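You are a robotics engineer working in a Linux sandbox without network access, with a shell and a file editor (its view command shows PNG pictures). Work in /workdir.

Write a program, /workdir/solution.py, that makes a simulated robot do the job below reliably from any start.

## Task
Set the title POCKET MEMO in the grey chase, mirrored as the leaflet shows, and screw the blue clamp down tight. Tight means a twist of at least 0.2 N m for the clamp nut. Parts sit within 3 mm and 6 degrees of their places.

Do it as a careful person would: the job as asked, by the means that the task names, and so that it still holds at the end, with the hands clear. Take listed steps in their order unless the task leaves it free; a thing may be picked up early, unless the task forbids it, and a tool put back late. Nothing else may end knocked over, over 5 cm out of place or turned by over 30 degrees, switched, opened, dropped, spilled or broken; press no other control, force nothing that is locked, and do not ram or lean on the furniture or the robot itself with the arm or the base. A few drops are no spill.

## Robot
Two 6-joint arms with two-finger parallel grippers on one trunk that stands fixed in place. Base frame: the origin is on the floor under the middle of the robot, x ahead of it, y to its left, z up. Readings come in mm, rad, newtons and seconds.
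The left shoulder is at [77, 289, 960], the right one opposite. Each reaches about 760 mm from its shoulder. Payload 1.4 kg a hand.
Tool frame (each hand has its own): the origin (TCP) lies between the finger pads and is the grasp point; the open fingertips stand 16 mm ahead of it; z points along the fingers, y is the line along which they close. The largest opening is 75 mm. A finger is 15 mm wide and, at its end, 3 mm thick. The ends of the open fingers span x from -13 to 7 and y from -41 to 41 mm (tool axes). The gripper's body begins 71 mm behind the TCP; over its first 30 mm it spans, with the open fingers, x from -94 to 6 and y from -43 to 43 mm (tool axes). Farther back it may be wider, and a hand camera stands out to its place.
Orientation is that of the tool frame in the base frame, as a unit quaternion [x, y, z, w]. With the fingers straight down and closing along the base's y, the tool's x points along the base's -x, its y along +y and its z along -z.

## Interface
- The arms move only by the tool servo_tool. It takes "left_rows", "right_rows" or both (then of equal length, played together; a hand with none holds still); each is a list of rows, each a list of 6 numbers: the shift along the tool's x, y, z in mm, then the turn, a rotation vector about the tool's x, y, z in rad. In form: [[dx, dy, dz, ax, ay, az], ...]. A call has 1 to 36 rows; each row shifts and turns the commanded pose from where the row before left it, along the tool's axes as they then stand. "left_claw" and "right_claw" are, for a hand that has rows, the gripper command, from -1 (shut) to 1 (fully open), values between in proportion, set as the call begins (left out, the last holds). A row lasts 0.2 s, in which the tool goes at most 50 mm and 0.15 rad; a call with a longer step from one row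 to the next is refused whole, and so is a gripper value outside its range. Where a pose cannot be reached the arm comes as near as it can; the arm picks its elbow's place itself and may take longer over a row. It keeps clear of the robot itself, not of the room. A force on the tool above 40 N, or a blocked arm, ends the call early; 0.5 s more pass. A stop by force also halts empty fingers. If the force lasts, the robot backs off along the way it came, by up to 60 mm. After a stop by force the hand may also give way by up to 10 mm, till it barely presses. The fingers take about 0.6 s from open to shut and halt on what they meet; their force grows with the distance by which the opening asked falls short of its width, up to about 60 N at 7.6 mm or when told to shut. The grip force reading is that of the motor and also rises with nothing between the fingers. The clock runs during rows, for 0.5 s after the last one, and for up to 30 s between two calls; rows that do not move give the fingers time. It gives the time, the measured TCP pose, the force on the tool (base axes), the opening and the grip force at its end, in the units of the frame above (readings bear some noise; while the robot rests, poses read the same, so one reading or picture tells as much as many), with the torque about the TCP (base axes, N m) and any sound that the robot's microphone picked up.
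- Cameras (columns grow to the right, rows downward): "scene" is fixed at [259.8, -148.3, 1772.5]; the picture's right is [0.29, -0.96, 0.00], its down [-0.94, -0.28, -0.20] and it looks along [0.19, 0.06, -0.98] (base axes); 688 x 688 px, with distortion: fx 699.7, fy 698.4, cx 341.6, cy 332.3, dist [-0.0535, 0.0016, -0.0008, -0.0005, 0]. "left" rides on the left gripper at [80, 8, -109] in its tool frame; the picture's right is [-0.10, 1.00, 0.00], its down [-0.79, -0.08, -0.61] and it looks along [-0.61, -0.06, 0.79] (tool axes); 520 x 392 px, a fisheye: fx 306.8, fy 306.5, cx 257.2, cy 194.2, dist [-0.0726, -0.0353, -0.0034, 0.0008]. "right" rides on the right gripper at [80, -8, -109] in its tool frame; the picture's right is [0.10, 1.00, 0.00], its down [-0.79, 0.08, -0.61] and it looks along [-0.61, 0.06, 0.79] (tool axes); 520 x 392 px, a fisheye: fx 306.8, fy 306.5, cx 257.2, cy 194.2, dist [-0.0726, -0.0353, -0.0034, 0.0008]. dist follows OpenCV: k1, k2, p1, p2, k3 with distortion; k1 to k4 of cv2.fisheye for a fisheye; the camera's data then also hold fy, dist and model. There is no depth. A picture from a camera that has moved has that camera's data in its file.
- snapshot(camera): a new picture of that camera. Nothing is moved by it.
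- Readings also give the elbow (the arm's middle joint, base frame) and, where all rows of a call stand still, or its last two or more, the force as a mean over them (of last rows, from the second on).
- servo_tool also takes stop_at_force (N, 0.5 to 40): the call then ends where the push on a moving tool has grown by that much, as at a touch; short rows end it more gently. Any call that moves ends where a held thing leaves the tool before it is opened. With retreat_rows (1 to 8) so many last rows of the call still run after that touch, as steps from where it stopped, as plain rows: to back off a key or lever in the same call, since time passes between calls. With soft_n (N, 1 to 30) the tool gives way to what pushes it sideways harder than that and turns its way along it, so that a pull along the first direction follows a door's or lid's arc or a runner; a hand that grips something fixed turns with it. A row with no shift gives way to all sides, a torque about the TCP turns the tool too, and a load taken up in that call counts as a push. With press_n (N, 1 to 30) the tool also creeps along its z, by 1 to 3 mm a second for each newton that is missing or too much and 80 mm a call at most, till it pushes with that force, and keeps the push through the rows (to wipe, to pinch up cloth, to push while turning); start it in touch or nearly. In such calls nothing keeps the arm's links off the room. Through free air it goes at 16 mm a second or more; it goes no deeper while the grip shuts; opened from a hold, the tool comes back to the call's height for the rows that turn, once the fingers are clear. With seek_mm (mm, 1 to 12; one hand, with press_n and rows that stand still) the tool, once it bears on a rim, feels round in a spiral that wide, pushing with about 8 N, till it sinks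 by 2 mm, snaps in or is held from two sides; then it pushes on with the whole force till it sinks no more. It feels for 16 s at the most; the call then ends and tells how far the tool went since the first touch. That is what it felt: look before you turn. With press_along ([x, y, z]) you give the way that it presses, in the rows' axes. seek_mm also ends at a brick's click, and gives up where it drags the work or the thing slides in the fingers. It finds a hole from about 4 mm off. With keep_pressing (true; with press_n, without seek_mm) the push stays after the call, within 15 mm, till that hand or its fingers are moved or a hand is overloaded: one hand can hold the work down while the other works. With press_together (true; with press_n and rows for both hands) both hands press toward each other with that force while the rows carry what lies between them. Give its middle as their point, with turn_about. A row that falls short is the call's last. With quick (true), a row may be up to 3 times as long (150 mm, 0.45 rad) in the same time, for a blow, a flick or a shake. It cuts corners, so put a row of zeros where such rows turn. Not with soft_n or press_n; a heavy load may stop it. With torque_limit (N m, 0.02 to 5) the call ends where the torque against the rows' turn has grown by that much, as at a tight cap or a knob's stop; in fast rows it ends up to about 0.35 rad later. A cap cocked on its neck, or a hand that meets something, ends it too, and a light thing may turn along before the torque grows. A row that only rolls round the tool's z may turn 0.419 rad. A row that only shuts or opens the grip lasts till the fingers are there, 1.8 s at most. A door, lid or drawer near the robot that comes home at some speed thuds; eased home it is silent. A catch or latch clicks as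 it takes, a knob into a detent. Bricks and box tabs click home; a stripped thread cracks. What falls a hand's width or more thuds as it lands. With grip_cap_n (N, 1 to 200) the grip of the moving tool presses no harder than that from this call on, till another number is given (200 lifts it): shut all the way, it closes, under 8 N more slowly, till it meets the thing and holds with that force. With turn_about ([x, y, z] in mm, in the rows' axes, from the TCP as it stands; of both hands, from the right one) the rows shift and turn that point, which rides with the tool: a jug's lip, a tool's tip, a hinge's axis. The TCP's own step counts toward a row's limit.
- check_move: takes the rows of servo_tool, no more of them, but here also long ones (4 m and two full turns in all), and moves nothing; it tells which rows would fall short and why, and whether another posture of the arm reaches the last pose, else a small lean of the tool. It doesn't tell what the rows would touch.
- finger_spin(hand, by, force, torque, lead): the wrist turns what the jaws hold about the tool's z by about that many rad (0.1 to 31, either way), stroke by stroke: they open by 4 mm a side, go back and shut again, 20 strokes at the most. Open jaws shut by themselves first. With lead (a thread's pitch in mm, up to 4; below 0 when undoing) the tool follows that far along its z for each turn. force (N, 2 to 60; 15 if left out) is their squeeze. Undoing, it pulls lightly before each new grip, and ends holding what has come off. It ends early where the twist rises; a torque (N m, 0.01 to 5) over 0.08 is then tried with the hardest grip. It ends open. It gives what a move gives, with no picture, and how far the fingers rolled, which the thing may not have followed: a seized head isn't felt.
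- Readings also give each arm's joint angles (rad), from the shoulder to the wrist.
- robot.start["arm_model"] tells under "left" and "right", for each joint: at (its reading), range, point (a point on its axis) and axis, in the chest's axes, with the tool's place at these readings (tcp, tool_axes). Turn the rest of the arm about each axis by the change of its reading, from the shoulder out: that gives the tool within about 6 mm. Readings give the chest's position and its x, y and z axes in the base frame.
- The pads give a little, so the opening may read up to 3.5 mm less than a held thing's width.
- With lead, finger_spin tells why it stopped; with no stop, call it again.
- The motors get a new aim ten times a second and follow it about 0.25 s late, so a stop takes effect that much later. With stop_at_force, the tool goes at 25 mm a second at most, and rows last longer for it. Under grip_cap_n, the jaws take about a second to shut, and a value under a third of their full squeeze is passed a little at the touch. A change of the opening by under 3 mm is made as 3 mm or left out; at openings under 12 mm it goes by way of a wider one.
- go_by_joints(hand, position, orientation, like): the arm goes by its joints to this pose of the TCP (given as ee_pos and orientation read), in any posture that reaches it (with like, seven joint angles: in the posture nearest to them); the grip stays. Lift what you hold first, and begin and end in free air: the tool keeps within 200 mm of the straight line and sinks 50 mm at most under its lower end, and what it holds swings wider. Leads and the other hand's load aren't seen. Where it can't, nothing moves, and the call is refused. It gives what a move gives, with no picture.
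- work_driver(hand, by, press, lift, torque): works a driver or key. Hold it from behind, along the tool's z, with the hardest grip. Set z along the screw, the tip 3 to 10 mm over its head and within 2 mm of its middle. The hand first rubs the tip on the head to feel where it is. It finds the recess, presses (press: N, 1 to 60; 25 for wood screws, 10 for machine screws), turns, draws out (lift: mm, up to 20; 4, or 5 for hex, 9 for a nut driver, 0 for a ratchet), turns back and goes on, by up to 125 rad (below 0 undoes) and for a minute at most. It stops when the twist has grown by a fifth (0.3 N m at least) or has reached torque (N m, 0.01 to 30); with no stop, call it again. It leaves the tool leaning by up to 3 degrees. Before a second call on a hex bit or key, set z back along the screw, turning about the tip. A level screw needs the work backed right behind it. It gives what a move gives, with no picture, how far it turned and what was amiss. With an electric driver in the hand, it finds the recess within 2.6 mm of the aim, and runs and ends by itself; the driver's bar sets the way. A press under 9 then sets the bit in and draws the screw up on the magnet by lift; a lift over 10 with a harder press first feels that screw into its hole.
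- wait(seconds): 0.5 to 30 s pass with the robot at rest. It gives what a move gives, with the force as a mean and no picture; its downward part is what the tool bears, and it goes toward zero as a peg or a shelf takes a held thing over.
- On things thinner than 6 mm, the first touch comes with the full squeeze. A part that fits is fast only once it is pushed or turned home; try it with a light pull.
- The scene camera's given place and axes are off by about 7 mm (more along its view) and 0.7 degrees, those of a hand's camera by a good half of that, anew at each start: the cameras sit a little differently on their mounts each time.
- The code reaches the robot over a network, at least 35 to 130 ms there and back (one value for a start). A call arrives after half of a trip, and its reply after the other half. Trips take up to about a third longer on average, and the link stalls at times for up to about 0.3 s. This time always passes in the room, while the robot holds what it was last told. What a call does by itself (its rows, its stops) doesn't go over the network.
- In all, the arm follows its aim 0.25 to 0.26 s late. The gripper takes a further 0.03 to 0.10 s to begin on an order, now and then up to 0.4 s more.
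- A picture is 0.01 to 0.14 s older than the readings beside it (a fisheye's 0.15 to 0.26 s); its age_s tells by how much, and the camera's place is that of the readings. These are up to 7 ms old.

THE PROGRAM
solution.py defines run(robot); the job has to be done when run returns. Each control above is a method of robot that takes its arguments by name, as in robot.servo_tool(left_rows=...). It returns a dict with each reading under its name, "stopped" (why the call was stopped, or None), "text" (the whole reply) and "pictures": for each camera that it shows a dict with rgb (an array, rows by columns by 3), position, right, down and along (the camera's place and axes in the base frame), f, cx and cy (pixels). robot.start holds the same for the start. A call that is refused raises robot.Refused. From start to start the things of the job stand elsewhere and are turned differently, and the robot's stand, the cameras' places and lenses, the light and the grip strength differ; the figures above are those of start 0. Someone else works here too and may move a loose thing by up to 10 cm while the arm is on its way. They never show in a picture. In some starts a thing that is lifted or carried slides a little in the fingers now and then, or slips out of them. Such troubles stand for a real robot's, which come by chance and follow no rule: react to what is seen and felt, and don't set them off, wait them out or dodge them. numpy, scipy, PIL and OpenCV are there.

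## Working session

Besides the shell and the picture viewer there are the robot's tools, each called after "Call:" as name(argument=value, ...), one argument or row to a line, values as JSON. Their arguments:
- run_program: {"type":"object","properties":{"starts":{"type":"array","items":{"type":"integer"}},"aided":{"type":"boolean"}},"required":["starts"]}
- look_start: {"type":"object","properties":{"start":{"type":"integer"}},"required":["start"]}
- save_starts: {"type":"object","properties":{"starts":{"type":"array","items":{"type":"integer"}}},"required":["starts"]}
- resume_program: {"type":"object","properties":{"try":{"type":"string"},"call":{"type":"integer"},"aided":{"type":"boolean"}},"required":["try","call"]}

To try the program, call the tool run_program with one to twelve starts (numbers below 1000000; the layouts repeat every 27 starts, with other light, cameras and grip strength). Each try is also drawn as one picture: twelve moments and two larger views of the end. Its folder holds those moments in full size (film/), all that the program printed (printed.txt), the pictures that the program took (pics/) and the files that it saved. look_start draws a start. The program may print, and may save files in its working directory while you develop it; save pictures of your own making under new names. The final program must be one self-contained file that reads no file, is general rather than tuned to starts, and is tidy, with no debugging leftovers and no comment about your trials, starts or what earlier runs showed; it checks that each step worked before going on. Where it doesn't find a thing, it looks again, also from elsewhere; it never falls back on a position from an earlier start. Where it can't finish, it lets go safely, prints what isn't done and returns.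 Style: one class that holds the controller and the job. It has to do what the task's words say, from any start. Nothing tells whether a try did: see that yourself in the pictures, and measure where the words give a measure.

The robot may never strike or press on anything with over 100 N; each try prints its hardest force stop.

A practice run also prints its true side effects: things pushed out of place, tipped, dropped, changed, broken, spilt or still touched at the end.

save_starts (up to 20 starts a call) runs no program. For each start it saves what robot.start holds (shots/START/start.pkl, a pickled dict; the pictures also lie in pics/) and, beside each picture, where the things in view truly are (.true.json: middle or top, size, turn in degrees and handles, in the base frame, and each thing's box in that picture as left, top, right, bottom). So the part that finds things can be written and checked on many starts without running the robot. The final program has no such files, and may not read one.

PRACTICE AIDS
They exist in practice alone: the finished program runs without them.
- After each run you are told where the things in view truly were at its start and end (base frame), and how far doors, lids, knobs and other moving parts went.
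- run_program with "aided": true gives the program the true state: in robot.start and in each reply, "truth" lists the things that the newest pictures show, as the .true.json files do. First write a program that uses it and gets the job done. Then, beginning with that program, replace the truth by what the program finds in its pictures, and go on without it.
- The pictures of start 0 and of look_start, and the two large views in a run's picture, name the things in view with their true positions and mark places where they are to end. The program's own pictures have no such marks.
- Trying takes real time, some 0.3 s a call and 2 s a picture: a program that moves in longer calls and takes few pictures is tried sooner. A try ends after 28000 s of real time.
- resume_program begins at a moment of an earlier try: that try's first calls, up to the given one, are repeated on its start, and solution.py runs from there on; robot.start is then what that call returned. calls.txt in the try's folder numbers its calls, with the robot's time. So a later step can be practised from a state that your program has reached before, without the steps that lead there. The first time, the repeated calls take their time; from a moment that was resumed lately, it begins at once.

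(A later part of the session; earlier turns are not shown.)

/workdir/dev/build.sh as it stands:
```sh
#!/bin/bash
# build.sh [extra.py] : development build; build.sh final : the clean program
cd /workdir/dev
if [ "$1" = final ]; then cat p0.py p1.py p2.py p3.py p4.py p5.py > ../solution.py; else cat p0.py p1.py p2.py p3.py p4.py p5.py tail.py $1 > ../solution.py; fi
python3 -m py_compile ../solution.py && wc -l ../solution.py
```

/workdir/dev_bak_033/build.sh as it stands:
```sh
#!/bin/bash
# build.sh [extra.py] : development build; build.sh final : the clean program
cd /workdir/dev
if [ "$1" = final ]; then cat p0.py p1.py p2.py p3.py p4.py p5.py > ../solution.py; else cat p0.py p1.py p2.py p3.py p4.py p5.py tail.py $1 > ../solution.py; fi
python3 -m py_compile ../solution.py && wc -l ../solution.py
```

```bash
cd /workdir/dev; cat p1.py p2.py
```

```text
# ---------------------------------------------------------------- edge models

def inside(boxes, points):
    return ((points[:, None] > boxes[:, 0]) & (points[:, None] < boxes[:, 1])).all(2).any(1)


def creases(boxes, step):
    """Rows of point, direction, two face normals and bright side, along the edges of joined boxes."""
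    rows = []
    for low, high in boxes:
        for axis in range(3):
            along, u, v = np.roll(np.eye(3), -axis, 0)
            count = max(2, round((high - low) @ along / step))
            shares = grid((np.arange(count) + .5) / count, [0, 1], [0, 1]).reshape(-1, 3) @ [along, u, v]
            points = low + shares * (high - low)
            filled = sum(inside(boxes, points + .05 * (i * u + j * v)) for i in (-1, 1) for j in (-1, 1))
            rows += [np.r_[point, along, np.zeros(9)] for point in points[filled % 2 == 1]]
    return rows


def circle(centre, radius, step, top, side):
    """The same for a level circle, whose top and side faces look up or down, out or in."""
    outward = about(Z, np.linspace(0, 2 * pi, round(2 * pi * radius / step), endpoint=False)) @ X
    return [np.r_[centre + radius * out, np.cross(Z, out), top * Z, side * out if side else top * Z, 0, 0, 0]
            for out in outward]


def outline(letter, height):
    """The same for a glyph."""
    image = glyph_image(letter)
    slope = np.stack(np.gradient(cv2.GaussianBlur(image, (0, 0), 4)) + (0 * image,), -1)
    rows = []
    for contour in cv2.findContours(np.uint8(image), cv2.RETR_LIST, cv2.CHAIN_APPROX_NONE)[0]:
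        for j, i in contour[::13, 0]:
            inward = slope[i, j] / norm(slope[i, j])
            rows.append(np.r_[i / 10 - 12, j / 10 - 12, height, np.cross(Z, inward), Z, Z, inward])
    return rows


def shape(boxes, rows):
    boxes, rows = np.array(boxes, float), np.array(rows)
    bounds = np.array([boxes[:, 0].min(0), boxes[:, 1].max(0)])
    return Record(boxes=boxes, bounds=bounds, high=bounds[1], rows=rows, points=rows[:, :3],
                  along=rows[:, 3:6], faces=rows[:, 6:12].reshape(-1, 2, 3), bright=rows[:, 12:])


def block_shape(width, height, relief, letter=None):
    half = np.array([width, DEPTH - .2, height]) / 2
    body = np.array([[-half, half - relief * Z]])
    model = shape(body, creases(body, 2) + (outline(letter, height / 2) if letter else []))
    model.bounds[1] = half
    return model


FLOOR = 14.    # the chase's frame lies on its floor, this high above the table, with x toward the end wall
RAIL, WALL, SLOT, STUD = 12., 71.1, 15.8, np.array([-56.5, 0, 16])
CHASE = np.array([[[-83, -35.9, -12], [82.3, 35.9, 0]], [[WALL, -34.4, 0], [82.3, 34.4, RAIL]],
                  [[-20.5, 25.3, 0], [WALL, 34.4, RAIL]], [[-20.5, -34.4, 0], [WALL, -25.3, RAIL]],
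                  [[-3.4, -6.35, 0], [WALL, 6.35, RAIL]]])
STUD_BOX = np.array([STUD * (1, 1, 0) - (3, 3, 0), STUD + (3, 3, 0)])
CLAMP = np.array([[[20, -24, -10], [32, 24, 10]], [[-32, -13.9, -10], [20, 13.9, -5.3]]])
BOARDS = np.array([[[-77, -75, 0], [77, 75, BOARD]], [[-78, 75, 0], [78, 80, 12]], [[-78, -80, 0], [78, -75, 12]]])
HOLE = np.array([-18., 0, -5.3])
NUT_RADIUS, NUT_HEIGHT, COLLAR = 12.75, 13., 8.3


def nut_shape():
    """A knurled disc on a low collar, which shows only from below."""
    halves, top = np.array([[12, 4, 0], [9, 9, 0], [4, 12, 0]]) + Z * NUT_HEIGHT / 2, Z * NUT_HEIGHT / 2
    rims = circle(top, NUT_RADIUS, 2, 1, 1) + circle(3 * Z - top, NUT_RADIUS, 2, -1, 1) + circle(-top, COLLAR, 2, -1, 0)
    model = shape(np.stack([3 * Z - halves, halves], 1), rims + circle(top, 3.1, 1.5, 1, 0) + circle(-top, 3.1, 1.5, -1, 0))
    model.bounds[0] = -model.high
    return model


def fingers_shape():
    """The outline of the open fingers as their camera sees it."""
    lines = (((6.5, 2, 15), (6.5, 7, -13), Y, 14), ((6.5, 7, -13), (6.5, 20.3, -45), Y, 12),
             ((6.5, .2, 16), (-8, .2, 16), -Y, 4), ((-8, .2, 16), (-40, .2, -30), -Y, 14),
             ((6.5, .3, 13.8), (6.5, 1.5, 13.8), Z, 2))
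    rows = [np.r_[point + 37.5 * Y, np.subtract(end, start) / norm(np.subtract(end, start)), np.zeros(6), bright]
            * np.tile((1, side, 1), 5) for side in (1, -1) for start, end, bright, count in lines
            for point in np.linspace(start, end, count + 2)[1:-1]]
    return shape([np.zeros((2, 3))], rows)


SHAPES = {letter: block_shape(WIDTH[letter], TYPE_HEIGHT, RELIEF, letter) for letter in GLYPHS}
SHAPES.update(spacer=block_shape(WIDTH['spacer'], 20, 0), block=block_shape(13, TYPE_HEIGHT, RELIEF), nut=nut_shape(),
              empty=shape([*CHASE, [[-78, -31, -FLOOR], [78, 31, -12]]], creases(CHASE, 3)),
              board=shape(BOARDS, creases(BOARDS, 7)), fingers=fingers_shape(),
              clamp=shape(CLAMP, creases(CLAMP, 2.5) + circle(HOLE, 3.3, 1.5, 1, 0)))


def model_chase(seated):
    """Brings the chase's model up to date with the parts in it, and that of its edges that run across."""
    parts = [(SHAPES['empty'], 0 * Z)] + [(SHAPES[thing.kind], thing.seat[:3, 3]) for thing in seated if thing.kind != 'nut']
    boxes = np.vstack([model.boxes + place for model, place in parts])
    rows = np.vstack([model.rows + np.pad(place, (0, 12)) for model, place in parts])
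    SHAPES.update(chase=shape(boxes, rows), ends=shape(boxes, rows[abs(rows[:, 4]) > .7]))


def blocked(boxes, eye, points):
    """Whether the boxes hide the points from the eye."""
    rays = (points - eye)[:, None] + 1e-9
    near, far = (boxes[:, 0] + .2 - eye) / rays, (boxes[:, 1] - .2 - eye) / rays
    enter, leave = np.minimum(near, far).max(2), np.maximum(near, far).min(2)
    return ((enter < leave) & (enter < 1) & (leave > 0)).any(1)


def edges_in_view(view, kind, pose, others=()):
    """Which edge points of a part show, their pixels, the edges' normals there and their bright side."""
    model = SHAPES[kind]
    eye = carry(inv(pose), view.pose[:3, 3])
    rays = eye - model.points
    shown = (model.faces * rays[:, None]).sum(2).max(1) >= .25 * norm(rays, axis=1) * model.bright.any(1) * model.faces.any((1, 2))
    shown &= ~blocked(model.boxes, eye, model.points) & in_the_open(view, carry(pose, model.points), -1.5)
    for other in others:
        T = inv(other.pose) @ pose
        shown &= ~blocked(SHAPES[other.kind].boxes, carry(T, eye), carry(T, model.points))
    pixels, ahead, lighter = project(view, model.points + .1 * np.stack([0 * model.along, model.along, model.bright]), pose)
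    length = norm(ahead - pixels, axis=1)
    shown &= clear(view, pixels) & (length > .03)
    normals = (ahead - pixels)[shown, ::-1] * (-1, 1) / length[shown, None]
    return shown, pixels[shown], normals, np.sign(((lighter - pixels)[shown] * normals).sum(1))


def edge_field(view):
    """Edge strength, with the doubled direction of the gradient as its phase."""
    if view.field is None:
        smooth = cv2.GaussianBlur(view.tone, (0, 0), .7)
        gradient = (cv2.Sobel(smooth, cv2.CV_32F, 1, 0) + 1j * cv2.Sobel(smooth, cv2.CV_32F, 0, 1)) / 8
        doubled = (gradient ** 2).sum(2)
        field = doubled / (abs(doubled) + 50) * view.free
        field = np.float32(np.dstack([field.real, field.imag]))
        view.field = field - cv2.GaussianBlur(field, (0, 0), 4)
    return view.field


def sweep(views, kind, pose, turns, shifts, others=(), every=1, axis=Z):
    """Edge support for a part turned about the axis and shifted: its sum, and the points that count."""
    total, count = np.zeros((2, len(turns), len(shifts)))
    for view in views:
        for i, turn in enumerate(turns):
            turned = nudged(pose, np.r_[0, 0, 0, turn * axis])
            shown, pixels, normals, _ = edges_in_view(view, kind, turned, others)
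            if shown.sum() < 8:
                continue
            points = carry(turned, SHAPES[kind].points[shown][::every])
            pixels, normals = pixels[::every], normals[::every]
            slopes = project(view, points + np.eye(3)[:, None]) - pixels
            found = sample(edge_field(view), pixels + np.tensordot(shifts, slopes, 1), cv2.BORDER_CONSTANT)
            phase = np.stack([normals[:, 0] ** 2 - normals[:, 1] ** 2, 2 * normals.prod(1)], 1)
            total[i] += found.reshape(len(shifts), -1) @ np.float32(phase.ravel())
            count[i] += len(pixels)
    return total, count


def nearest_edges(view, pixels, normals, bright, reach):
    """Offsets along the normals to the likeliest edge, and its steepness."""
    steps = span(reach + 1, .5)
    places = pixels[:, None] + normals[:, None] * steps[:, None]
    profile = sum(sample(view.tone, places + (normals[:, None, ::-1] * (side, -side))) for side in (-1, 0, 1)) / 3
    change = profile[:, 2:] - profile[:, :-2]
    slope = np.where(bright[:, None] == 0, norm(change, axis=2), np.maximum(change.sum(2) * bright[:, None], 0) / 1.7)
    before, at, after = slope[:, :-2], slope[:, 1:-1], slope[:, 2:]
    merit = np.sqrt(at) * ((at >= before) & (at >= after)) * np.exp(-(steps[2:-2] / reach) ** 2)
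    best = np.arange(len(pixels)), merit.argmax(1)
    vertex = (before - after)[best] / np.minimum((before - 2 * at + after)[best], -1e-6) / 4
    return steps[2:-2][best[1]] + np.clip(vertex, -.5, .5), at[best] * (merit[best] > 0)


def misfit(mark, pose):
    """How far the marked edges lie from the part at this pose, and how that changes with a nudge."""
    points = carry(pose, mark.points)
    pixels = project(mark.view, points + np.array([0 * X, X, Y, Z])[:, None] * .1)
    push = ((pixels[1:] - pixels[0]) * mark.normals).sum(2).T / .1
    return ((mark.pixels - pixels[0]) * mark.normals).sum(1), np.hstack([push, np.cross(points - pose[:3, 3], push)])


def refine(views, kind, guess, spread, others=(), reaches=(3, 2, 2, 1.5)):
    """Fits a part's edges in the views; spread holds the likely nudges of the guess as its columns."""
    amounts, pose, marks = np.zeros(spread.shape[1]), guess, []
    for reach in reaches:
        marks = []
        for view in views:
            shown, pixels, normals, bright = edges_in_view(view, kind, pose, others)
            if shown.sum() >= 12:
                offsets, slope = nearest_edges(view, pixels, normals, bright, reach)
                marks.append(Record(view=view, shown=shown, points=SHAPES[kind].points[shown], normals=normals,
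                                    pixels=pixels + normals * offsets[:, None], strength=slope ** 2 / (slope ** 2 + 30)))
        if not marks:
            return Record(kind=kind, pose=guess, marks=[], score=0, count=0)
        linear, start = [misfit(mark, pose) for mark in marks], amounts
        for _ in range(4):
            matrix, vector = np.eye(len(amounts)), 0
            for mark, (gap, change) in zip(marks, linear):
                change = change @ spread
                mark.weights = mark.strength / (1 + ((gap - change @ (amounts - start)) / (.45 * reach)) ** 2) ** 2
                weighted = change.T * mark.weights * min(.7, 50 / (mark.weights.sum() + 1e-9))
                matrix, vector = matrix + weighted @ change, vector + weighted @ (gap + change @ start)
            amounts = np.linalg.solve(matrix, vector)
        pose = nudged(guess, spread @ amounts)
    weights = np.concatenate([mark.weights for mark in marks])
    return Record(kind=kind, pose=pose, marks=marks, score=weights.mean(), count=len(weights))


def loose(across, height, tilt, turn):
    """The spread of a pose: mm across and in height, degrees of tilt and of turn."""
    return np.diag([across, across, height, *radians([tilt, tilt, turn])])


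# ---------------------------------------------------------------- the hands' true places

# Likely size of an arm's errors: six joint zeros, two wrist flexes, the shoulder's place and lean.
ERRORS = np.array([.003, .003, .003, .04, .025, .03, .009, .005, 2, 2, 2, .003, .003])


def true_tool(hand, q, errors):
    """Where the tool truly is when the joints stand at q."""
    tilt = q[..., 1:4].sum(-1)
    wrist = about(Z, q[..., 0]) @ about(Y, tilt - pi)
    weight = (np.cross(Z, forward(hand, q)[..., :3, :3] @ (TCP - (35, 0, 90)))[..., None, :] @ wrist)[..., 0, :]
    loads = np.stack([(weight[..., 1] + WRIST * np.sin(tilt)) / 150, weight[..., 0] / 80], -1)
    shoulder = (np.sin(q[..., 1]) + np.sin(q[..., 1] + q[..., 2] - ELBOW_BEND) + loads[..., 0] / 2) / 2
    q = q + errors[..., :6]
    q[..., 0] -= .26 * errors[..., 4]    # the readings are zeroed at the fingertips, so wrist errors come offset
    q[..., 1] += .011 * shoulder
    q[..., 2] += .0034
    q[..., 3:5] += (errors[..., 6:8] + (.024, .012)) * loads
    place = SHOULDER[hand] + errors[..., 8:11] + 238 * errors[..., 3:4] * X - Z
    lean = rot((errors[..., 11:] - (0, .013)) @ np.eye(3)[:2])
    return frame(lean, place) @ shifted(forward(hand, q), -SHOULDER[hand])


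def solve(arm, T):
    """The joints that truly bring the arm's tool to the pose; they are beyond their limits where none do."""
    q = inverse(arm.hand, T)
    for _ in range(4):
        q = np.clip(q, LOWEST, HIGHEST)
        q = inverse(arm.hand, T @ inv(true_tool(arm.hand, q, arm.errors)) @ forward(arm.hand, q))
    return q


# ---------------------------------------------------------------- calibration

def toned(rgb):
    return cv2.GaussianBlur(np.float32((rgb / 130) ** 1.3 * 100), (0, 0), .5)


def fit_mount(views, mount):
    """The camera's true pose on the hand, from the outline of the open fingers."""
    view = Record(**vars(views[0]))
    view.tone = toned(np.percentile([other.rgb for other in views], 70, axis=0))
    view.free, view.field, view.pose = np.ones_like(view.free), None, mount
    shifts = grid(span(11, .7), span(11, .7), span(10, 2)).reshape(-1, 3) @ mount[:3, :3].T
    support, _ = sweep([view], 'fingers', np.eye(4), [0], shifts)
    fit = refine([view], 'fingers', frame(p=shifts[support.argmax()]), loose(4, 4, .4, .4))
    return inv(fit.pose) @ mount if fit.score > .55 else None


def aim(view):
    """Sets the camera's pose from the arm's model, with its change by the arm's errors and slack."""
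    arm, count = view.arm, len(ERRORS)
    trials = np.r_[arm.errors, view.slack] + 1e-4 * np.eye(count + 7, count + 6, -1)
    poses = true_tool(arm.hand, view.q + trials[:, count:], trials[:, :count]) @ arm.mount
    view.pose, view.change = poses[0], between(poses[0], poses[1:]).T / 1e-4


def adjust(views, marks, blurs):
    """Fits the arms' errors, the views' slack and the things' poses to the marks, in ever sharper rounds."""
    arms, things = ({id(item): item for item in items}.values()
                    for items in ([view.arm for view in views], [mark.thing for mark in marks]))
    for thing in things:
        thing.step = between(thing.guess, thing.pose)
    unknowns = ([(arm.errors, arm.learnt, arm.doubt) for arm in arms] + [(view.slack, 0 * SLACK, SLACK) for view in views]
                + [(thing.step, 0 * thing.step, np.diag(thing.spread)) for thing in things])
    ends = np.cumsum([len(values) for values, _, _ in unknowns])
    cells = {id(values): np.arange(end - len(values), end) for (values, _, _), end in zip(unknowns, ends)}
    for blur in blurs:
        now, expected, doubt = map(np.concatenate, zip(*unknowns))
        matrix, vector = np.diag(doubt ** -2), (expected - now) / doubt ** 2
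        for mark in marks:
            view, thing = mark.view, mark.thing
            gap, change = misfit(mark, thing.pose)
            swing = np.cross(view.change[3:].T, thing.pose[:3, 3] - view.pose[:3, 3]).T
            change = change @ np.hstack([-view.change - np.vstack([swing, 0 * swing]), np.eye(6)])
            weights = mark.weights * min(.7, 50 / mark.weights.sum())
            weighted = change.T * weights / (blur ** 2 + np.average(gap ** 2, weights=weights))
            index = np.concatenate([cells[id(values)] for values in (view.arm.errors, view.slack, thing.step)])
            matrix[np.ix_(index, index)] += weighted @ change
            vector[index] += weighted @ gap
        step = np.linalg.solve(matrix, vector)
        for values, _, _ in unknowns:
            values += step[cells[id(values)]]
        for view in views:
            aim(view)
        for thing in things:
            thing.pose = nudged(thing.guess, thing.step)


def sighted(sighting, height):
    """Where a glyph that was seen would be at this height."""
    eye, pose = sighting.view.pose[:3, 3], sighting.view.pose @ sighting.local
    return frame(about(Z, heading(pose[:3, 0])), eye + (pose[:3, 3] - eye) * (height - eye[2]) / (pose[2, 3] - eye[2]))


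def gather(sightings, reach):
    """Joins the sightings of each glyph to a standing letter with its marks."""
    things, top = [], TABLE + BOARD / 2 + TYPE_HEIGHT
    for sighting in sorted(sightings, key=lambda sighting: -sighting.score):
        pose = shifted(sighted(sighting, top), -TYPE_HEIGHT / 2 * Z)
        round_glyph = sighting.kind == 'O'
        alike = [thing for thing in things if thing.kind == sighting.kind and apart(thing.pose, pose) < reach
                 and (round_glyph or abs(between(thing.pose, pose)[5]) < .35)]
        thing = min(alike, key=lambda thing: apart(thing.pose, pose), default=None)
        if thing is None:
            thing = Record(kind=sighting.kind, pose=pose, guess=pose, spread=loose(40, 5, .01, 10), marks=[], score=0)
            things.append(thing)
        if all(mark.view is not sighting.view for mark in thing.marks):
            points = np.array([X, -X, Y, -Y] * 2) * (0 if round_glyph else 4)
            thing.score += sighting.score - .68
            thing.marks.append(Record(view=sighting.view, thing=thing, points=points + Z * TYPE_HEIGHT / 2,
                                      pixels=project(sighting.view, points, sighting.view.pose @ sighting.local),
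                                      normals=np.repeat(np.eye(2), 4, 0), weights=np.ones(8)))
    return sorted(things, key=lambda thing: -thing.score)


def apart(A, B):
    return norm(A[..., :2, 3] - B[..., :2, 3], axis=-1)


def corners(box):
    return grid(*zip(*box)).reshape(-1, 3)


def extent(kind, pose):
    """The heights of a part's lowest and highest point."""
    if kind == 'nut':
        return pose[2, 3] + np.array([-1, 1]) * (NUT_RADIUS * norm(pose[:2, 2]) + NUT_HEIGHT / 2 * abs(pose[2, 2]))
    boxes = SHAPES[kind].boxes if kind == 'clamp' else [SHAPES[kind].bounds]
    return np.sort(carry(pose, np.vstack([corners(box) for box in boxes]))[:, 2])[[0, -1]]


def rested(kind, pose, levels):
    """The pose with the part's lowest point on the nearest of these levels."""
    return shifted(pose, Z * min(np.subtract(levels, extent(kind, pose)[0]), key=abs))


def around(things, pose, reach=110):
    return [thing for thing in things if 3 < norm(thing.pose[:3, 3] - pose[:3, 3]) < reach]


def edge_marks(views, things):
    """The things' edges in each view that shows them well."""
    marks, shifts = [], grid(span(3, 1), span(3, 1), [0]).reshape(-1, 3)
    for thing in things:
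        others = around(things, thing.pose)
        for view in views:
            if norm(thing.pose[:3, 3] - view.pose[:3, 3]) > 330:
                continue
            support, count = sweep([view], thing.kind, thing.pose, [0], shifts, others)
            if count.max() > .3 * len(SHAPES[thing.kind].points):
                fit = refine([view], thing.kind, shifted(thing.pose, shifts[support.argmax()]), loose(2, 1.5, .7, 2), others)
                marks += [Record(thing=thing, **vars(mark)) for mark in fit.marks if fit.score > .45]
    return marks


def calibrate(views, levels):
    """Learns the arms' errors from the letters that stand about on these levels, and returns those letters."""
    for reach, kinds in ((45, 'PCKEMRF'), (20, GLYPHS), (9, GLYPHS)):
        sightings = [one for view in views for one in read_letters(view, TABLE + BOARD / 2 + TYPE_HEIGHT)]
        letters = [thing for thing in gather([one for one in sightings if one.kind in kinds], reach)
                   if thing.score > (.5 if thing.kind == 'T' else .2) and len(thing.marks) > 1]
        adjust(views, [mark for thing in letters for mark in thing.marks], np.geomspace(reach / 2, 1, 6))
    marks = edge_marks(views, letters)
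    adjust(views, marks, (1, 1))
    heights, offsets = np.array([thing.pose[2, 3] - TYPE_HEIGHT / 2 for thing in letters]), span(5, .25)
    misses = abs(heights - offsets[:, None] - levels[:, None, None]).min(0)
    offset = offsets[(np.minimum(misses, 2).sum(1) + (offsets / 3) ** 2).argmin()]
    for thing in letters:
        thing.guess = rested(thing.kind, shifted(thing.pose, -offset * Z), levels)
        thing.spread = loose(10, .3 if abs(thing.guess[2, 3] + offset - thing.pose[2, 3]) < 2 else 5, .01, 10)
    adjust(views, marks, (1, 1))
    adjust(views, edge_marks(views, letters), (1, 1))
    return letters
```

```bash
cd /workdir/dev; cat p4.py
```

```text
# ---------------------------------------------------------------- planning grips

MARGINS = (1, 3, 6, 10)                 # sideways room that a hand may be left
PITCHES = radians([-39, 45])            # beyond these the hand's body or camera meets the table
STRETCH = radians(51)                   # the pitch that is still possible where nothing else reaches
HOVER = 38.                             # how far above its goal a hand stops to look
SOFTEST = 5.8                           # mm / N; in a softer posture the chase's weight blocks the arm
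HANDLES = dict(clamp=CLAMP[0], chase=np.array([[-3.4, -6.35, 0], [19.4, 6.35, RAIL]]))


def handle(kind):
    """The box by which a part is gripped."""
    return HANDLES.get(kind, SHAPES[kind].bounds)


def twins(thing):
    """The turns that leave a part as it is."""
    if thing.kind == 'nut':
        return frame(about(Z, radians(np.arange(0, 360, 15))))
    flips = rot(pi * np.array([0 * Z, Z, X, Y]))
    return frame(flips[:4 if thing.kind == 'spacer' else 2 if thing.kind == 'O' and abs(thing.nick) < 1 else 1])


def levelled(pose):
    """The pose laid on its nearest face."""
    R = pose[..., :3, :3]
    axis = abs(R[..., 2:, :]).argmax(-1)[..., None]
    up = np.take_along_axis(R * np.sign(R[..., 2:, :]), axis, -1)[..., 0]
    turn = np.cross(up, Z)
    return nudged(pose, np.concatenate([0 * turn, turn / np.sinc(np.arccos(np.minimum(up[..., 2:], 1)) / pi)], -1))


def relief(ground, things):
    """The heights to clear, widened by each of the margins."""
    height = ground.height.astype(np.float32)
    for thing in things:
        boxes = SHAPES[thing.kind].boxes if thing.kind in HANDLES else [handle(thing.kind)]
        for box in [*boxes, STUD_BOX] if thing.kind == 'chase' else boxes:
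            np.maximum(height, carry(thing.pose, corners(box))[:, 2].max() - TABLE, out=height, where=footprint(thing.pose, box))
    return np.stack([cv2.dilate(height, disc(margin)) for margin in MARGINS], -1) + TABLE


def hand_points(opening, width):
    """Points on the hand's outside, and on the way that its fingers close."""
    points = []
    for z in (16, 11, 5, -3, -13, -22, -31, -41, -51, -61, -70):
        (flat, thick, _), (flare, _, _) = ([np.interp(-z, -side[:, 2], column) for column in side.T]
                                           for side in (FINGER[::2], FINGER[1::2]))
        across = [width / 2, opening / 2, opening / 2 + thick]
        points.append(grid(np.linspace(flare, flat, int((flat - flare) / 8) + 2), np.r_[across, np.negative(across)], [z]))
    points += [grid(np.arange(-96, 10, 8), span(48, 8), [-69]), grid([-97], span(48, 8), [-57, -85, -101, -130]),
               grid([64, 80, 97], span(24, 8), [-92, -109, -126])]
    return np.vstack([part.reshape(-1, 3) for part in points])


def room(heights, poses, points):
    """For each pose of these points, how many of the margins they keep."""
    batches = (carry(batch, points) for batch in np.array_split(poses, len(poses) // 200 + 1))
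    return np.concatenate([(batch[..., 2:] > lookup(heights, batch) + 1).all(1).sum(1) for batch in batches])


def reach(arm, poses):
    """The leeway that the arm has at the poses and above them."""
    return np.minimum(leeway(solve(arm, poses)), leeway(solve(arm, shifted(poses, HOVER * Z))))


def softness(arm, q):
    """How many mm a newton of load pulls the tool off its command."""
    slopes = jacobian(arm.hand, q)[..., :3, :]
    return norm((slopes * slopes[..., 2:, :] / STIFFNESS).sum(-1), axis=-1)


def futility(tools, failed):
    """The cost of grips that are like some that have failed."""
    return sum(3 * (norm(between(tool, tools) * (1, 1, 1, 90, 90, 90), axis=-1) < 15) for tool in failed)


def unease(leeways, rooms):
    """The cost of working near the joints' limits or near other things."""
    return np.where(leeways > .03, .1 / np.maximum(leeways, .03), np.inf) + np.array([np.inf, 3, 1, .3, 0])[rooms]


def grip_pose(kind, pose, yaw, pitch, depth, ahead=0.):
    """The tool's pose that has the fingertips this deep below the top of the part's handle."""
    box, R = handle(kind), tool_axes(yaw, pitch)
    place = carry(pose, box.mean(0) + 2.5 * Z * (abs(pose[2, 2]) < .7)) - R[..., 2] * 11 - (R[..., 0].T * ahead).T
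    top = carry(pose, corners(box))[:, 2].max() if kind in HANDLES else extent(kind, pose)[1]
    place[..., 2] = top - depth - (R[..., 2, :] @ (FINGER[:2] * (1, 0, 1)).T).min(-1)
    return frame(R, place)


def setting_grip(kind):
    """The tool's pose on a part for setting it: over its hole, or above the rails and just behind its leading face."""
    width, _, height = np.ptp(SHAPES[kind].bounds, axis=0)
    if kind == 'clamp':
        return shifted(grip_pose(kind, np.eye(4), pi, 0, height + .5), X * (HOLE[0] - CLAMP[0, :, 0].mean()))
    if kind == 'nut':
        return grip_pose(kind, np.eye(4), pi, 0, height - 3)
    return grip_pose(kind, np.eye(4), pi, 0, height - RAIL - .7, max(9 - width / 2, 1))


def setting_width(kind):
    return np.ptp(SHAPES[kind].boxes[-1, :, 1]) if kind == 'clamp' else np.ptp(SHAPES[kind].bounds[:, 1])


def setting_grips(arm, thing, poses, heights, failed):
    """For each upright pose of a part, its best grip for setting and the cost of that."""
    width, poses = setting_width(thing.kind), poses[:, None] @ twins(thing)
    tools = levelled(poses) @ setting_grip(thing.kind)
    leeways = np.where(poses[..., 2, 2] > .985, reach(arm, tools), 0)
    rooms = np.zeros(leeways.shape, int)
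    rooms[leeways > .03] = room(heights, shifted(tools[leeways > .03], 3 * Z * (thing.kind == 'clamp')), hand_points(width + 16, width))
    costs = unease(leeways, rooms) + futility(tools, failed)
    best = np.arange(len(poses)), costs.argmin(1)
    return tools[best], costs[best]


def grips(arm, thing, heights, failed):
    """The best way for the arm to take the part from each side, with the pitch that would then right it."""
    found, box, upright = [], handle(thing.kind), twins(thing)
    sides = [(pose, 1) for pose in thing.pose @ upright] if thing.kind == 'nut' else [
        (max(thing.pose @ upright, key=lambda pose: pose[2, 2]), axis) for axis in range(3)]
    for pose, axis in sides:
        slant = pose[2, axis]
        if abs(slant) > (.1 if thing.kind == 'nut' else .42) or (thing.kind == 'chase' and axis != 1):
            continue
        squeeze = np.r_[0, 0, 0, slant * np.cross(Z, pose[:3, axis])]
        pose = nudged(pose, squeeze)
        width, height = np.ptp(box[:, axis]), abs(pose[2, :3]) @ np.ptp(box, axis=0)
        for closing in [pose[:3, axis]] if thing.kind == 'nut' else [pose[:3, axis], -pose[:3, axis]]:
            yaw = heading(np.cross(closing, Z))
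            twists = dict(nut=[0], chase=span(16, 8)).get(thing.kind, span(24, 12))
            twist, pitch, depth, ahead = grid(radians(twists), [*np.linspace(*PITCHES, 15), STRETCH],
                                              np.linspace(min(height - 2.5, 13), 6.5, 3), [0, -3, 3, -7]).reshape(-1, 4).T
            squares, middle = grip_pose(thing.kind, pose, yaw, pitch, depth, ahead), carry(pose, box.mean(0))
            tools = frame(about(pose[:3, 0] if thing.kind == 'chase' else Z, twist), middle) @ shifted(squares, -middle)
            leeways, costs, openings = reach(arm, tools), np.full(len(tools), np.inf), np.zeros(len(tools))
            near = np.flatnonzero(leeways > .03)
            for extra in (13,) if thing.kind == 'chase' else (22, 15, 9):
                cost = unease(leeways[near], room(heights, tools[near], hand_points(width + extra, width))) + (22 - extra) / 8
                openings[near[cost < costs[near]]] = width + extra
                costs[near] = np.minimum(costs[near], cost)
            costs += pitch ** 2 + 3 * (pitch == STRETCH) + 20 * twist ** 2 + 15 / depth + ahead ** 2 / 9 + 30 * slant ** 2
            costs += futility(tools, failed)
            if thing.kind == 'chase':
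                costs += 2 * np.maximum(softness(arm, solve(arm, tools)) - 4, 0) ** 2 + 20 * (leeways < .065) + 200 * twist ** 2
            ends = [pose, pose @ upright[2]] if thing.kind == 'spacer' and pose[2, 2] < .7 else [pose]
            rightings = [-np.arctan2(closing @ np.cross(end[:3, 2], Z), end[2, 2]) for end in ends if axis != 2]
            rightings = [turn for one in rightings for turn in ((pi / 2, -pi / 2) if abs(one) > 2.4 else (one,))]
            for righting in rightings + [0] * int(pose[2, 2] < .7):
                left = abs(np.clip(pitch + righting, *PITCHES) - pitch - righting)
                total = costs + np.where(left < radians(13), 30 * left ** 2, np.inf)
                best = total.argmin()
                if np.isfinite(total[best]):
                    found.append(Record(arm=arm, tool=tools[best], opening=openings[best], width=width, cost=total[best],
                                        carried=inv(squares[best]) @ nudged(thing.pose, squeeze),
                                        pitch=np.clip(pitch[best] + righting, *PITCHES)))
    return found


def free_spots(kind, ground, heights, keep_out, near):
    """Roomy places on the bare table with their costs, the nearest first."""
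    free = ground.bare & ~keep_out & (heights[..., 0] <= TABLE)
    gap = cv2.distanceTransform(np.uint8(np.pad(free[1:], ((1, 0), (0, 0)))), cv2.DIST_L2, 5)
    spots = grid(np.arange(240, 640, 28), span(448, 28), [TABLE]).reshape(-1, 3)
    spots = spots[lookup(gap, spots) > norm(SHAPES[kind].high) + 14]
    costs = norm(spots[:, :2] - near, axis=1) / 100 + 60 / lookup(gap, spots)
    return spots[np.argsort(costs)], np.sort(costs)


def set_down(grip, thing, spots, heights, setter, failed):
    """The best place to put a part that is held so: ready for the setter's grip, or else lying across its arm."""
    handy = np.flatnonzero(norm((spots[0] - SHOULDER[grip.arm.hand])[:, :2], axis=1) < 540)[:60]
    places, place_costs = (np.repeat(values[handy], 15, 0) for values in spots)
    yaws = heading(places - SHOULDER[grip.arm.hand]) + np.tile(np.linspace(-2.1, 2.1, 15), len(handy))
    tools = frame(tool_axes(yaws, grip.pitch))
    poses = tools @ grip.carried
    shifts = places - poses[:, :3, 3]
    shifts[:, 2] = TABLE - extent(thing.kind, poses[0])[0]
    tools, poses = shifted(tools, shifts), levelled(shifted(poses, shifts))
    leeways = reach(grip.arm, tools)
    near = np.flatnonzero(leeways > .06)
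    if not len(near):
        return None
    tools, poses = tools[near], poses[near]
    rooms = room(heights, shifted(tools, 3 * Z * (thing.kind == 'clamp')), hand_points(grip.width + 12, grip.width))
    costs = place_costs[near] + unease(leeways[near], rooms) + 11 * (1 - (poses[0] @ twins(thing))[:, 2, 2].max())
    costs += np.minimum(2 * setting_grips(setter, thing, poses, heights, failed)[1], 9)
    costs += 3 * (poses[:, :3, 2] * about(Z, heading(poses[:, :3, 3] - SHOULDER[setter.hand]))[..., 0]).sum(1) ** 2
    best = costs.argmin()
    return Record(tool=tools[best], pose=poses[best], cost=costs[best]) if np.isfinite(costs[best]) else None


# ---------------------------------------------------------------- planning the chase's place

KNURL = 10.         # the fingertips' height in the chase when they turn the nut, clear of the clamp's tongue
STROKE_END = 1.7    # how far the hand rolls either way on the nut


def seats():
    """The parts with their poses in the chase, in the leaflet's order."""
    for y, row in ((SLOT, 'POCKET'), (-SLOT, ['spacer', *'MEMO', 'spacer'])):
        for kind, end in zip(row, WALL - np.cumsum([WIDTH[kind] for kind in row])):
            yield kind, frame(p=(end + WIDTH[kind] / 2, y, SHAPES[kind].high[2]))
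    yield 'clamp', frame(p=(STUD[0] - HOLE[0], 0, SHAPES['clamp'].high[2]))
    yield 'nut', frame(p=(*STUD[:2], np.ptp(CLAMP[1, :, 2]) + NUT_HEIGHT / 2))


def on_stud(arm, stud, rolls):
    """Tool poses with the fingertips about this point of the stud."""
    R = tool_axes(heading(stud - SHOULDER[arm.hand]) + rolls)
    return frame(R, stud + 1.5 * R[..., 0] + FINGER[0, 2] * Z)


def awkwardness(arm, poses):
    """How ill the arm works at a chase that lies so; it does best with the end wall facing its shoulder."""
    out = poses[..., :3, 3] - SHOULDER[arm.hand]
    askew = wrapped(heading(-poses[..., :3, 0]) - heading(out))
    tools = np.concatenate([poses[..., None, :, :] @ [seat @ setting_grip(kind) for kind, seat in list(seats())[::6]],
                            on_stud(arm, carry(poses, [[*STUD[:2], KNURL]]), np.array([-STROKE_END, STROKE_END]))], -3)
    cramp = np.maximum(.1 - leeway(solve(arm, tools)).min(-1), 0)
    return (askew / .35) ** 2 + (np.maximum(abs(norm(out[..., :2], axis=-1) - 345) - 25, 0) / 20) ** 2 + (cramp / .025) ** 2


def on_bare_table(ground, poses, margin):
    """Whether a chase at these poses has that much bare table round it."""
    body = grid(*[np.linspace(-half, half, 15) for half in CHASE[0, 1, :2] + margin], [0]).reshape(-1, 3)
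    return lookup(ground.bare, carry(poses, body)).all(-1)


def in_the_way(pieces, poses):
    """The pieces that a chase at one of these poses would come too near to."""
    return [piece for piece in pieces if (abs(carry(inv(poses), piece.pose[:3, 3])[..., :2])
                                          < CHASE[0, 1, :2] + norm(SHAPES[piece.kind].high[:2]) + 14).all(-1).any()]


def sites(arms, ground, pieces):
    """Places for the chase, each with its cost and the pieces that stand in the way."""
    for arm in arms:
        swing, out, askew = grid(radians(np.arange(-25, 61, 4)), np.arange(290, 411, 15), span(3, .2)).reshape(-1, 3).T
        swing = swing * -SIDE[arm.hand]
        places = SHOULDER[arm.hand] * (1, 1, 0) + about(Z, swing)[..., 0] * out[:, None] + (TABLE + FLOOR) * Z
        poses = frame(about(Z, swing + askew + pi), places)
        poses = poses[on_bare_table(ground, poses, 12)]
        for pose, cost in zip(poses, awkwardness(arm, poses)):
            blockers = in_the_way(pieces, pose)
            yield Record(pose=pose, blockers=blockers, cost=cost + 1.5 * len(blockers))


def haul(holds, chase, places, heights):
    """The best way to carry the chase to one of the sites, clear of all; None if there is none."""
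    body, start, best = grid(span(90, 9), span(43, 8.6), [0]).reshape(-1, 3), levelled(chase.pose), None
    holds = [grip for grip in holds if softness(grip.arm, solve(grip.arm, grip.tool)) < SOFTEST]
    for site in sorted(places, key=lambda site: site.cost):
        if best and site.cost > best.cost - 3:
            break
        step = between(start, site.pose)
        for grip, turn in product(holds, (step[5], step[5] - np.sign(step[5]) * 2 * pi)):
            poses = nudged(start, np.linspace(0, 1, 25)[:, None] * np.r_[step[:2], 0, 0, 0, turn])
            lift = lookup(heights[..., -1], carry(poses, body)).max() - TABLE + 20
            cost = site.cost + grip.cost + lift / 20 + norm(step[:2]) / 150 + abs(turn) / 3
            if not best or cost < best.cost:
                tools = poses @ inv(start) @ grip.tool
                path = solve(grip.arm, shifted(tools, lift * Z))
                if min(leeway(path).min(), reach(grip.arm, tools[-1])) > .05 and softness(grip.arm, path).max() < SOFTEST:
                    best = Record(grip=grip, tools=tools, lift=lift, end=site.pose, blockers=site.blockers, cost=cost)
    return best


def tug(holds, chase, ground, pieces):
    """The best way to draw a chase that lies too far out to be lifted nearer over the table; None if there is none."""
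    start, ways = levelled(chase.pose), []
    for grip, swerve, length in product(holds, span(1.2, .15), range(50, 131, 20)):
        inward = about(Z, heading(SHOULDER[grip.arm.hand] - start[:3, 3]) + swerve)[:, 0]
        poses = shifted(start, np.outer(np.linspace(0, length, 9), inward))
        tools = poses @ inv(start) @ grip.tool
        path, blockers = solve(grip.arm, tools), in_the_way(pieces, poses[3:])
        first, last = softness(grip.arm, path[[0, -1]])
        if on_bare_table(ground, poses[1:], 1).all() and leeway(path).min() > .03 and last < first - .4:
            cost = grip.cost / 4 + 5 * max(last, 4.5) + 1.5 * len(blockers)
            ways.append(Record(grip=grip, tools=tools, lift=0, end=poses[-1], blockers=blockers, cost=cost))
    return min(ways, key=lambda way: way.cost, default=None)
```

```bash
cd /workdir/dev; ./build.sh final; cp ../solution.py ../final_038.py
```

```text
2235 ../solution.py
```

Call:
run_program(
  starts=[245,246,247,248,249,250],
)

```text
start 245: the program ran to its end; ended at 1712 s after 1081 calls; force stops 0; side effects: none; picture: runs/038_start245/film.png
truly, at the start (base frame, mm): type chase middle [391.0, 71.0, 755.0], turned -93.0 degrees; letter p block middle [465.0, 44.0, 752.0], turned -75.0 degrees; letter o block middle [465.0, -40.0, 752.0], turned -171.0 degrees; letter c block middle [353.0, -273.0, 752.0], turned -23.0 degrees; letter k block middle [285.0, 138.0, 752.0], turned -130.0 degrees; letter e block middle [619.0, 16.0, 752.0], turned 99.0 degrees; letter t block middle [605.0, -29.0, 752.0], turned -167.0 degrees; type spacer middle [663.0, -118.0, 750.0], turned 118.0 degrees; letter m block middle [533.0, -59.0, 752.0], turned -63.0 degrees; letter e block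 middle [662.0, 51.0, 752.0], turned -172.0 degrees; letter m block middle [482.0, -147.0, 760.0], turned 76.0 degrees; letter o block middle [663.0, 269.0, 752.0], turned -179.0 degrees; type spacer middle [524.0, -246.0, 758.0], turned 175.0 degrees; line clamp middle [526.0, 46.0, 750.0], turned -61.0 degrees; clamp nut middle [420.0, -91.0, 746.0], turned 132.0 degrees; letter f block middle [497.0, -268.0, 760.0], turned -90.0 degrees
truly, at the end (base frame, mm): type chase middle [305.0, -31.0, 755.0], turned -133.0 degrees; letter p block middle [272.0, -89.0, 766.0], turned -133.0 degrees; letter o block middle [281.0, -80.0, 766.0], turned -133.0 degrees; letter c block middle [290.0, -70.0, 766.0], turned -133.0 degrees; letter k block middle [299.0, -60.0, 766.0], turned -133.0 degrees; letter e block middle [307.0, -51.0, 766.0], turned -133.0 degrees; letter t block middle [316.0, -43.0, 766.0], turned -133.0 degrees; type spacer middle [294.0, -20.0, 764.0], turned -133.0 degrees; letter m block middle [276.0, -39.0, 766.0], turned -133.0 degrees; letter e block middle [266.0, -49.0, 766.0], turned -133.0 degrees; letter m block middle [256.0, -59.0, 766.0], turned -133.0 degrees; letter o block middle [286.0, -28.0, 766.0], turned -133.0 degrees; type spacer middle [248.0, -68.0, 764.0], turned 47.0 degrees; line clamp middle [330.0, -3.0, 764.0], turned -133.0 degrees; clamp nut middle [344.0, 10.0, 765.0], turned -131.0 degrees; eraser middle [320.0, 533.0, 754.0], turned -90.0 degrees
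Looking again: the O is not where it was
Looking again: the fingers have missed the O
The title is set and the clamp is tight.

start 246: the program ran to its end; ended at 1668 s after 1043 calls; force stops 0; side effects: none; picture: runs/038_start246/film.png
truly, at the start (base frame, mm): type chase middle [362.0, -129.0, 755.0], turned 89.0 degrees; letter p block middle [447.0, -288.0, 760.0], turned -79.0 degrees; letter o block middle [528.0, -413.0, 748.0], turned -5.0 degrees; letter c block middle [427.0, -78.0, 752.0], turned -167.0 degrees; letter k block middle [508.0, 77.0, 760.0], turned 174.0 degrees; letter e block middle [642.0, -42.0, 752.0], turned -10.0 degrees; letter t block middle [503.0, -103.0, 752.0], turned 162.0 degrees; type spacer middle [428.0, -143.0, 750.0], turned 173.0 degrees; letter m block middle [465.0, -55.0, 752.0], turned -1.0 degrees; letter e block middle [598.0, 11.0, 752.0], turned 10.0 degrees; letter m block middle [561.0, -257.0, 760.0], turned -7.0 degrees; letter o block middle [456.0, 24.0, 748.0], turned -172.0 degrees; type spacer middle [331.0, -16.0, 750.0], turned -75.0 degrees; line clamp middle [274.0, 121.0, 750.0], turned -128.0 degrees; clamp nut middle [614.0, -260.0, 746.0], turned -46.0 degrees; eraser middle [270.0, 483.0, 754.0], turned -90.0 degrees
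truly, at the end (base frame, mm): type chase middle [322.0, -114.0, 755.0], turned -145.0 degrees; letter p block middle [278.0, -164.0, 766.0], turned -145.0 degrees; letter o block middle [304.0, -108.0, 766.0], turned -145.0 degrees; letter c block middle [299.0, -149.0, 766.0], turned -145.0 degrees; letter k block middle [310.0, -142.0, 766.0], turned -145.0 degrees; letter e block middle [280.0, -124.0, 766.0], turned -145.0 degrees; letter t block middle [330.0, -127.0, 766.0], turned -145.0 degrees; type spacer middle [314.0, -101.0, 764.0], turned -145.0 degrees; letter m block middle [269.0, -132.0, 766.0], turned -145.0 degrees; letter e block middle [320.0, -134.0, 766.0], turned -145.0 degrees; letter m block middle [292.0, -116.0, 766.0], turned -145.0 degrees; letter o block middle [288.0, -157.0, 766.0], turned -145.0 degrees; type spacer middle [259.0, -139.0, 764.0], turned -145.0 degrees; line clamp middle [353.0, -93.0, 764.0], turned -145.0 degrees; clamp nut middle [368.0, -82.0, 765.0], turned 124.0 degrees; eraser middle [270.0, 483.0, 754.0], turned -90.0 degrees
Looking again: a block turns out to be C
Looking again: the O is not where it was
The title is set and the clamp is tight.

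start 247: the program ran to its end; ended at 1420 s after 866 calls; force stops 0; side effects: none; picture: runs/038_start247/film.png
truly, at the start (base frame, mm): type chase middle [472.0, 69.0, 755.0], turned -74.0 degrees; letter p block middle [623.0, -142.0, 752.0], turned -176.0 degrees; letter o block middle [497.0, -57.0, 760.0], turned -160.0 degrees; letter c block middle [366.0, 5.0, 752.0], turned -2.0 degrees; letter k block middle [312.0, 53.0, 752.0], turned -68.0 degrees; letter e block middle [652.0, 195.0, 752.0], turned 93.0 degrees; letter t block middle [482.0, -110.0, 760.0], turned 71.0 degrees; type spacer middle [590.0, 280.0, 750.0], turned -80.0 degrees; letter m block middle [444.0, 239.0, 760.0], turned -135.0 degrees; letter e block middle [551.0, -215.0, 752.0], turned -5.0 degrees; letter m block middle [503.0, -292.0, 752.0], turned 66.0 degrees; letter o block middle [332.0, 254.0, 752.0], turned -4.0 degrees; type spacer middle [368.0, -175.0, 750.0], turned 40.0 degrees; line clamp middle [656.0, 326.0, 750.0], turned 93.0 degrees; clamp nut middle [640.0, 55.0, 746.0], turned 167.0 degrees; letter f block middle [471.0, -176.0, 760.0], turned -86.0 degrees
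truly, at the end (base frame, mm): type chase middle [321.0, -118.0, 755.0], turned -145.0 degrees; letter p block middle [277.0, -168.0, 766.0], turned -145.0 degrees; letter o block middle [303.0, -111.0, 766.0], turned -145.0 degrees; letter c block middle [299.0, -153.0, 766.0], turned -146.0 degrees; letter k block middle [310.0, -145.0, 766.0], turned -146.0 degrees; letter e block middle [280.0, -128.0, 766.0], turned -145.0 degrees; letter t block middle [330.0, -131.0, 766.0], turned -145.0 degrees; type spacer middle [313.0, -104.0, 764.0], turned -145.0 degrees; letter m block middle [291.0, -120.0, 766.0], turned -145.0 degrees; letter e block middle [320.0, -138.0, 766.0], turned -146.0 degrees; letter m block middle [269.0, -136.0, 766.0], turned -145.0 degrees; letter o block middle [288.0, -161.0, 766.0], turned -145.0 degrees; type spacer middle [258.0, -143.0, 764.0], turned 35.0 degrees; line clamp middle [353.0, -96.0, 764.0], turned -145.0 degrees; clamp nut middle [368.0, -86.0, 765.0], turned 40.0 degrees; paste cloth middle [450.0, 503.0, 760.0], its own corners [[384.0, 524.0, 745.0], [372.0, 409.0, 745.0], [479.0, 419.0, 746.0], [527.0, 539.0, 747.0]], 40% lying open
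The title is set and the clamp is tight.

start 248: the program ran to its end; ended at 1424 s after 861 calls; force stops 0; side effects: none; picture: runs/038_start248/film.png
truly, at the start (base frame, mm): type chase middle [462.0, 89.0, 755.0], turned 98.0 degrees; letter p block middle [646.0, 78.0, 752.0], turned -127.0 degrees; letter o block middle [284.0, -75.0, 752.0], turned -143.0 degrees; letter c block middle [608.0, -163.0, 752.0], turned 88.0 degrees; letter k block middle [517.0, 234.0, 760.0], turned 141.0 degrees; letter e block middle [581.0, 344.0, 760.0], turned -51.0 degrees; letter t block middle [416.0, 232.0, 752.0], turned 178.0 degrees; type spacer middle [549.0, -18.0, 750.0], turned -12.0 degrees; letter m block middle [563.0, 113.0, 752.0], turned -15.0 degrees; letter e block middle [580.0, 70.0, 752.0], turned -144.0 degrees; letter m block middle [635.0, -13.0, 752.0], turned 120.0 degrees; letter o block middle [379.0, 44.0, 752.0], turned -25.0 degrees; type spacer middle [481.0, -216.0, 745.0], turned 126.0 degrees; line clamp middle [312.0, 207.0, 750.0], turned 80.0 degrees; clamp nut middle [381.0, -19.0, 746.0], turned -131.0 degrees; letter f block middle [447.0, -168.0, 760.0], turned -90.0 degrees
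truly, at the end (base frame, mm): type chase middle [376.0, 139.0, 755.0], turned 153.0 degrees; letter p block middle [311.0, 154.0, 766.0], turned 153.0 degrees; letter o block middle [323.0, 148.0, 766.0], turned 153.0 degrees; letter c block middle [335.0, 142.0, 766.0], turned 153.0 degrees; letter k block middle [347.0, 136.0, 766.0], turned 153.0 degrees; letter e block middle [358.0, 130.0, 766.0], turned 153.0 degrees; letter t block middle [369.0, 125.0, 766.0], turned 153.0 degrees; type spacer middle [325.0, 183.0, 764.0], turned -27.0 degrees; letter m block middle [336.0, 177.0, 766.0], turned 153.0 degrees; letter e block middle [348.0, 171.0, 766.0], turned 153.0 degrees; letter m block middle [361.0, 165.0, 766.0], turned 153.0 degrees; letter o block middle [374.0, 158.0, 766.0], turned 153.0 degrees; type spacer middle [384.0, 152.0, 764.0], turned -27.0 degrees; line clamp middle [411.0, 121.0, 764.0], turned 153.0 degrees; clamp nut middle [427.0, 113.0, 765.0], turned 128.0 degrees; paste cloth middle [450.0, 503.0, 760.0], its own corners [[384.0, 524.0, 745.0], [372.0, 409.0, 745.0], [479.0, 419.0, 746.0], [527.0, 539.0, 747.0]], 40% lying open
The title is set and the clamp is tight.

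start 249: the program ran to its end; ended at 1454 s after 931 calls; force stops 0; side effects: none; picture: runs/038_start249/film.png
truly, at the start (base frame, mm): type chase middle [519.0, 88.0, 755.0], turned -99.0 degrees; letter p block middle [508.0, -82.0, 760.0], turned 117.0 degrees; letter o block middle [367.0, 75.0, 752.0], turned -148.0 degrees; letter c block middle [426.0, 63.0, 752.0], turned 175.0 degrees; letter k block middle [702.0, 300.0, 752.0], turned -84.0 degrees; letter e block middle [384.0, 238.0, 752.0], turned 11.0 degrees; letter t block middle [660.0, 66.0, 752.0], turned -158.0 degrees; type spacer middle [323.0, 329.0, 750.0], turned -63.0 degrees; letter m block middle [660.0, 22.0, 752.0], turned -143.0 degrees; letter e block middle [542.0, 218.0, 760.0], turned -29.0 degrees; letter m block middle [499.0, -241.0, 752.0], turned -41.0 degrees; letter o block middle [668.0, 177.0, 752.0], turned -129.0 degrees; type spacer middle [365.0, -43.0, 750.0], turned 168.0 degrees; line clamp middle [610.0, 138.0, 750.0], turned -90.0 degrees; clamp nut middle [399.0, 138.0, 746.0], turned -86.0 degrees; letter f block middle [524.0, -164.0, 760.0], turned -81.0 degrees
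truly, at the end (base frame, mm): type chase middle [297.0, 43.0, 755.0], turned 133.0 degrees; letter p block middle [242.0, 80.0, 766.0], turned 133.0 degrees; letter o block middle [250.0, 71.0, 766.0], turned 133.0 degrees; letter c block middle [260.0, 61.0, 766.0], turned 133.0 degrees; letter k block middle [269.0, 51.0, 766.0], turned 133.0 degrees; letter e block middle [277.0, 42.0, 766.0], turned 133.0 degrees; letter t block middle [285.0, 33.0, 766.0], turned 133.0 degrees; type spacer middle [264.0, 103.0, 764.0], turned -47.0 degrees; letter m block middle [291.0, 73.0, 766.0], turned 133.0 degrees; letter e block middle [282.0, 83.0, 766.0], turned 133.0 degrees; letter m block middle [272.0, 93.0, 766.0], turned 133.0 degrees; letter o block middle [302.0, 62.0, 766.0], turned 133.0 degrees; type spacer middle [310.0, 53.0, 764.0], turned -46.0 degrees; line clamp middle [324.0, 15.0, 764.0], turned 133.0 degrees; clamp nut middle [336.0, 2.0, 765.0], turned 153.0 degrees; paste cloth middle [500.0, 503.0, 760.0], its own corners [[434.0, 524.0, 745.0], [422.0, 409.0, 745.0], [529.0, 419.0, 746.0], [577.0, 539.0, 747.0]], 40% lying open
Looking again: the spacer is not where it was
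The title is set and the clamp is tight.

start 250: the program ran to its end; ended at 1395 s after 873 calls; force stops 0; side effects: none; picture: runs/038_start250/film.png
truly, at the start (base frame, mm): type chase middle [535.0, -64.0, 755.0], turned -5.0 degrees; letter p block middle [410.0, 46.0, 752.0], turned 141.0 degrees; letter o block middle [589.0, -143.0, 752.0], turned -90.0 degrees; letter c block middle [468.0, -226.0, 760.0], turned -117.0 degrees; letter k block middle [630.0, 117.0, 752.0], turned 84.0 degrees; letter e block middle [299.0, -50.0, 752.0], turned -71.0 degrees; letter t block middle [454.0, -169.0, 748.0], turned 8.0 degrees; type spacer middle [515.0, 113.0, 758.0], turned 25.0 degrees; letter m block middle [486.0, -141.0, 752.0], turned -101.0 degrees; letter e block middle [368.0, 45.0, 752.0], turned 50.0 degrees; letter m block middle [337.0, -208.0, 752.0], turned -168.0 degrees; letter o block middle [267.0, 114.0, 752.0], turned -38.0 degrees; type spacer middle [450.0, 43.0, 750.0], turned 1.0 degrees; line clamp middle [516.0, 35.0, 750.0], turned -7.0 degrees; clamp nut middle [364.0, -64.0, 746.0], turned 18.0 degrees; eraser middle [270.0, 533.0, 754.0], turned -90.0 degrees
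truly, at the end (base frame, mm): type chase middle [300.0, 43.0, 755.0], turned 133.0 degrees; letter p block middle [244.0, 80.0, 766.0], turned 133.0 degrees; letter o block middle [304.0, 62.0, 766.0], turned 133.0 degrees; letter c block middle [262.0, 60.0, 766.0], turned 133.0 degrees; letter k block middle [271.0, 51.0, 766.0], turned 133.0 degrees; letter e block middle [284.0, 83.0, 766.0], turned 133.0 degrees; letter t block middle [288.0, 33.0, 766.0], turned 133.0 degrees; type spacer middle [312.0, 53.0, 764.0], turned -47.0 degrees; letter m block middle [293.0, 73.0, 766.0], turned 133.0 degrees; letter e block middle [279.0, 41.0, 766.0], turned 133.0 degrees; letter m block middle [274.0, 93.0, 766.0], turned 133.0 degrees; letter o block middle [253.0, 70.0, 766.0], turned 133.0 degrees; type spacer middle [266.0, 102.0, 764.0], turned -47.0 degrees; line clamp middle [326.0, 14.0, 764.0], turned 133.0 degrees; clamp nut middle [338.0, 2.0, 765.0], turned 109.0 degrees; letter f block middle [467.0, -312.0, 760.0], turned -84.0 degrees
The title is set and the clamp is tight.
```

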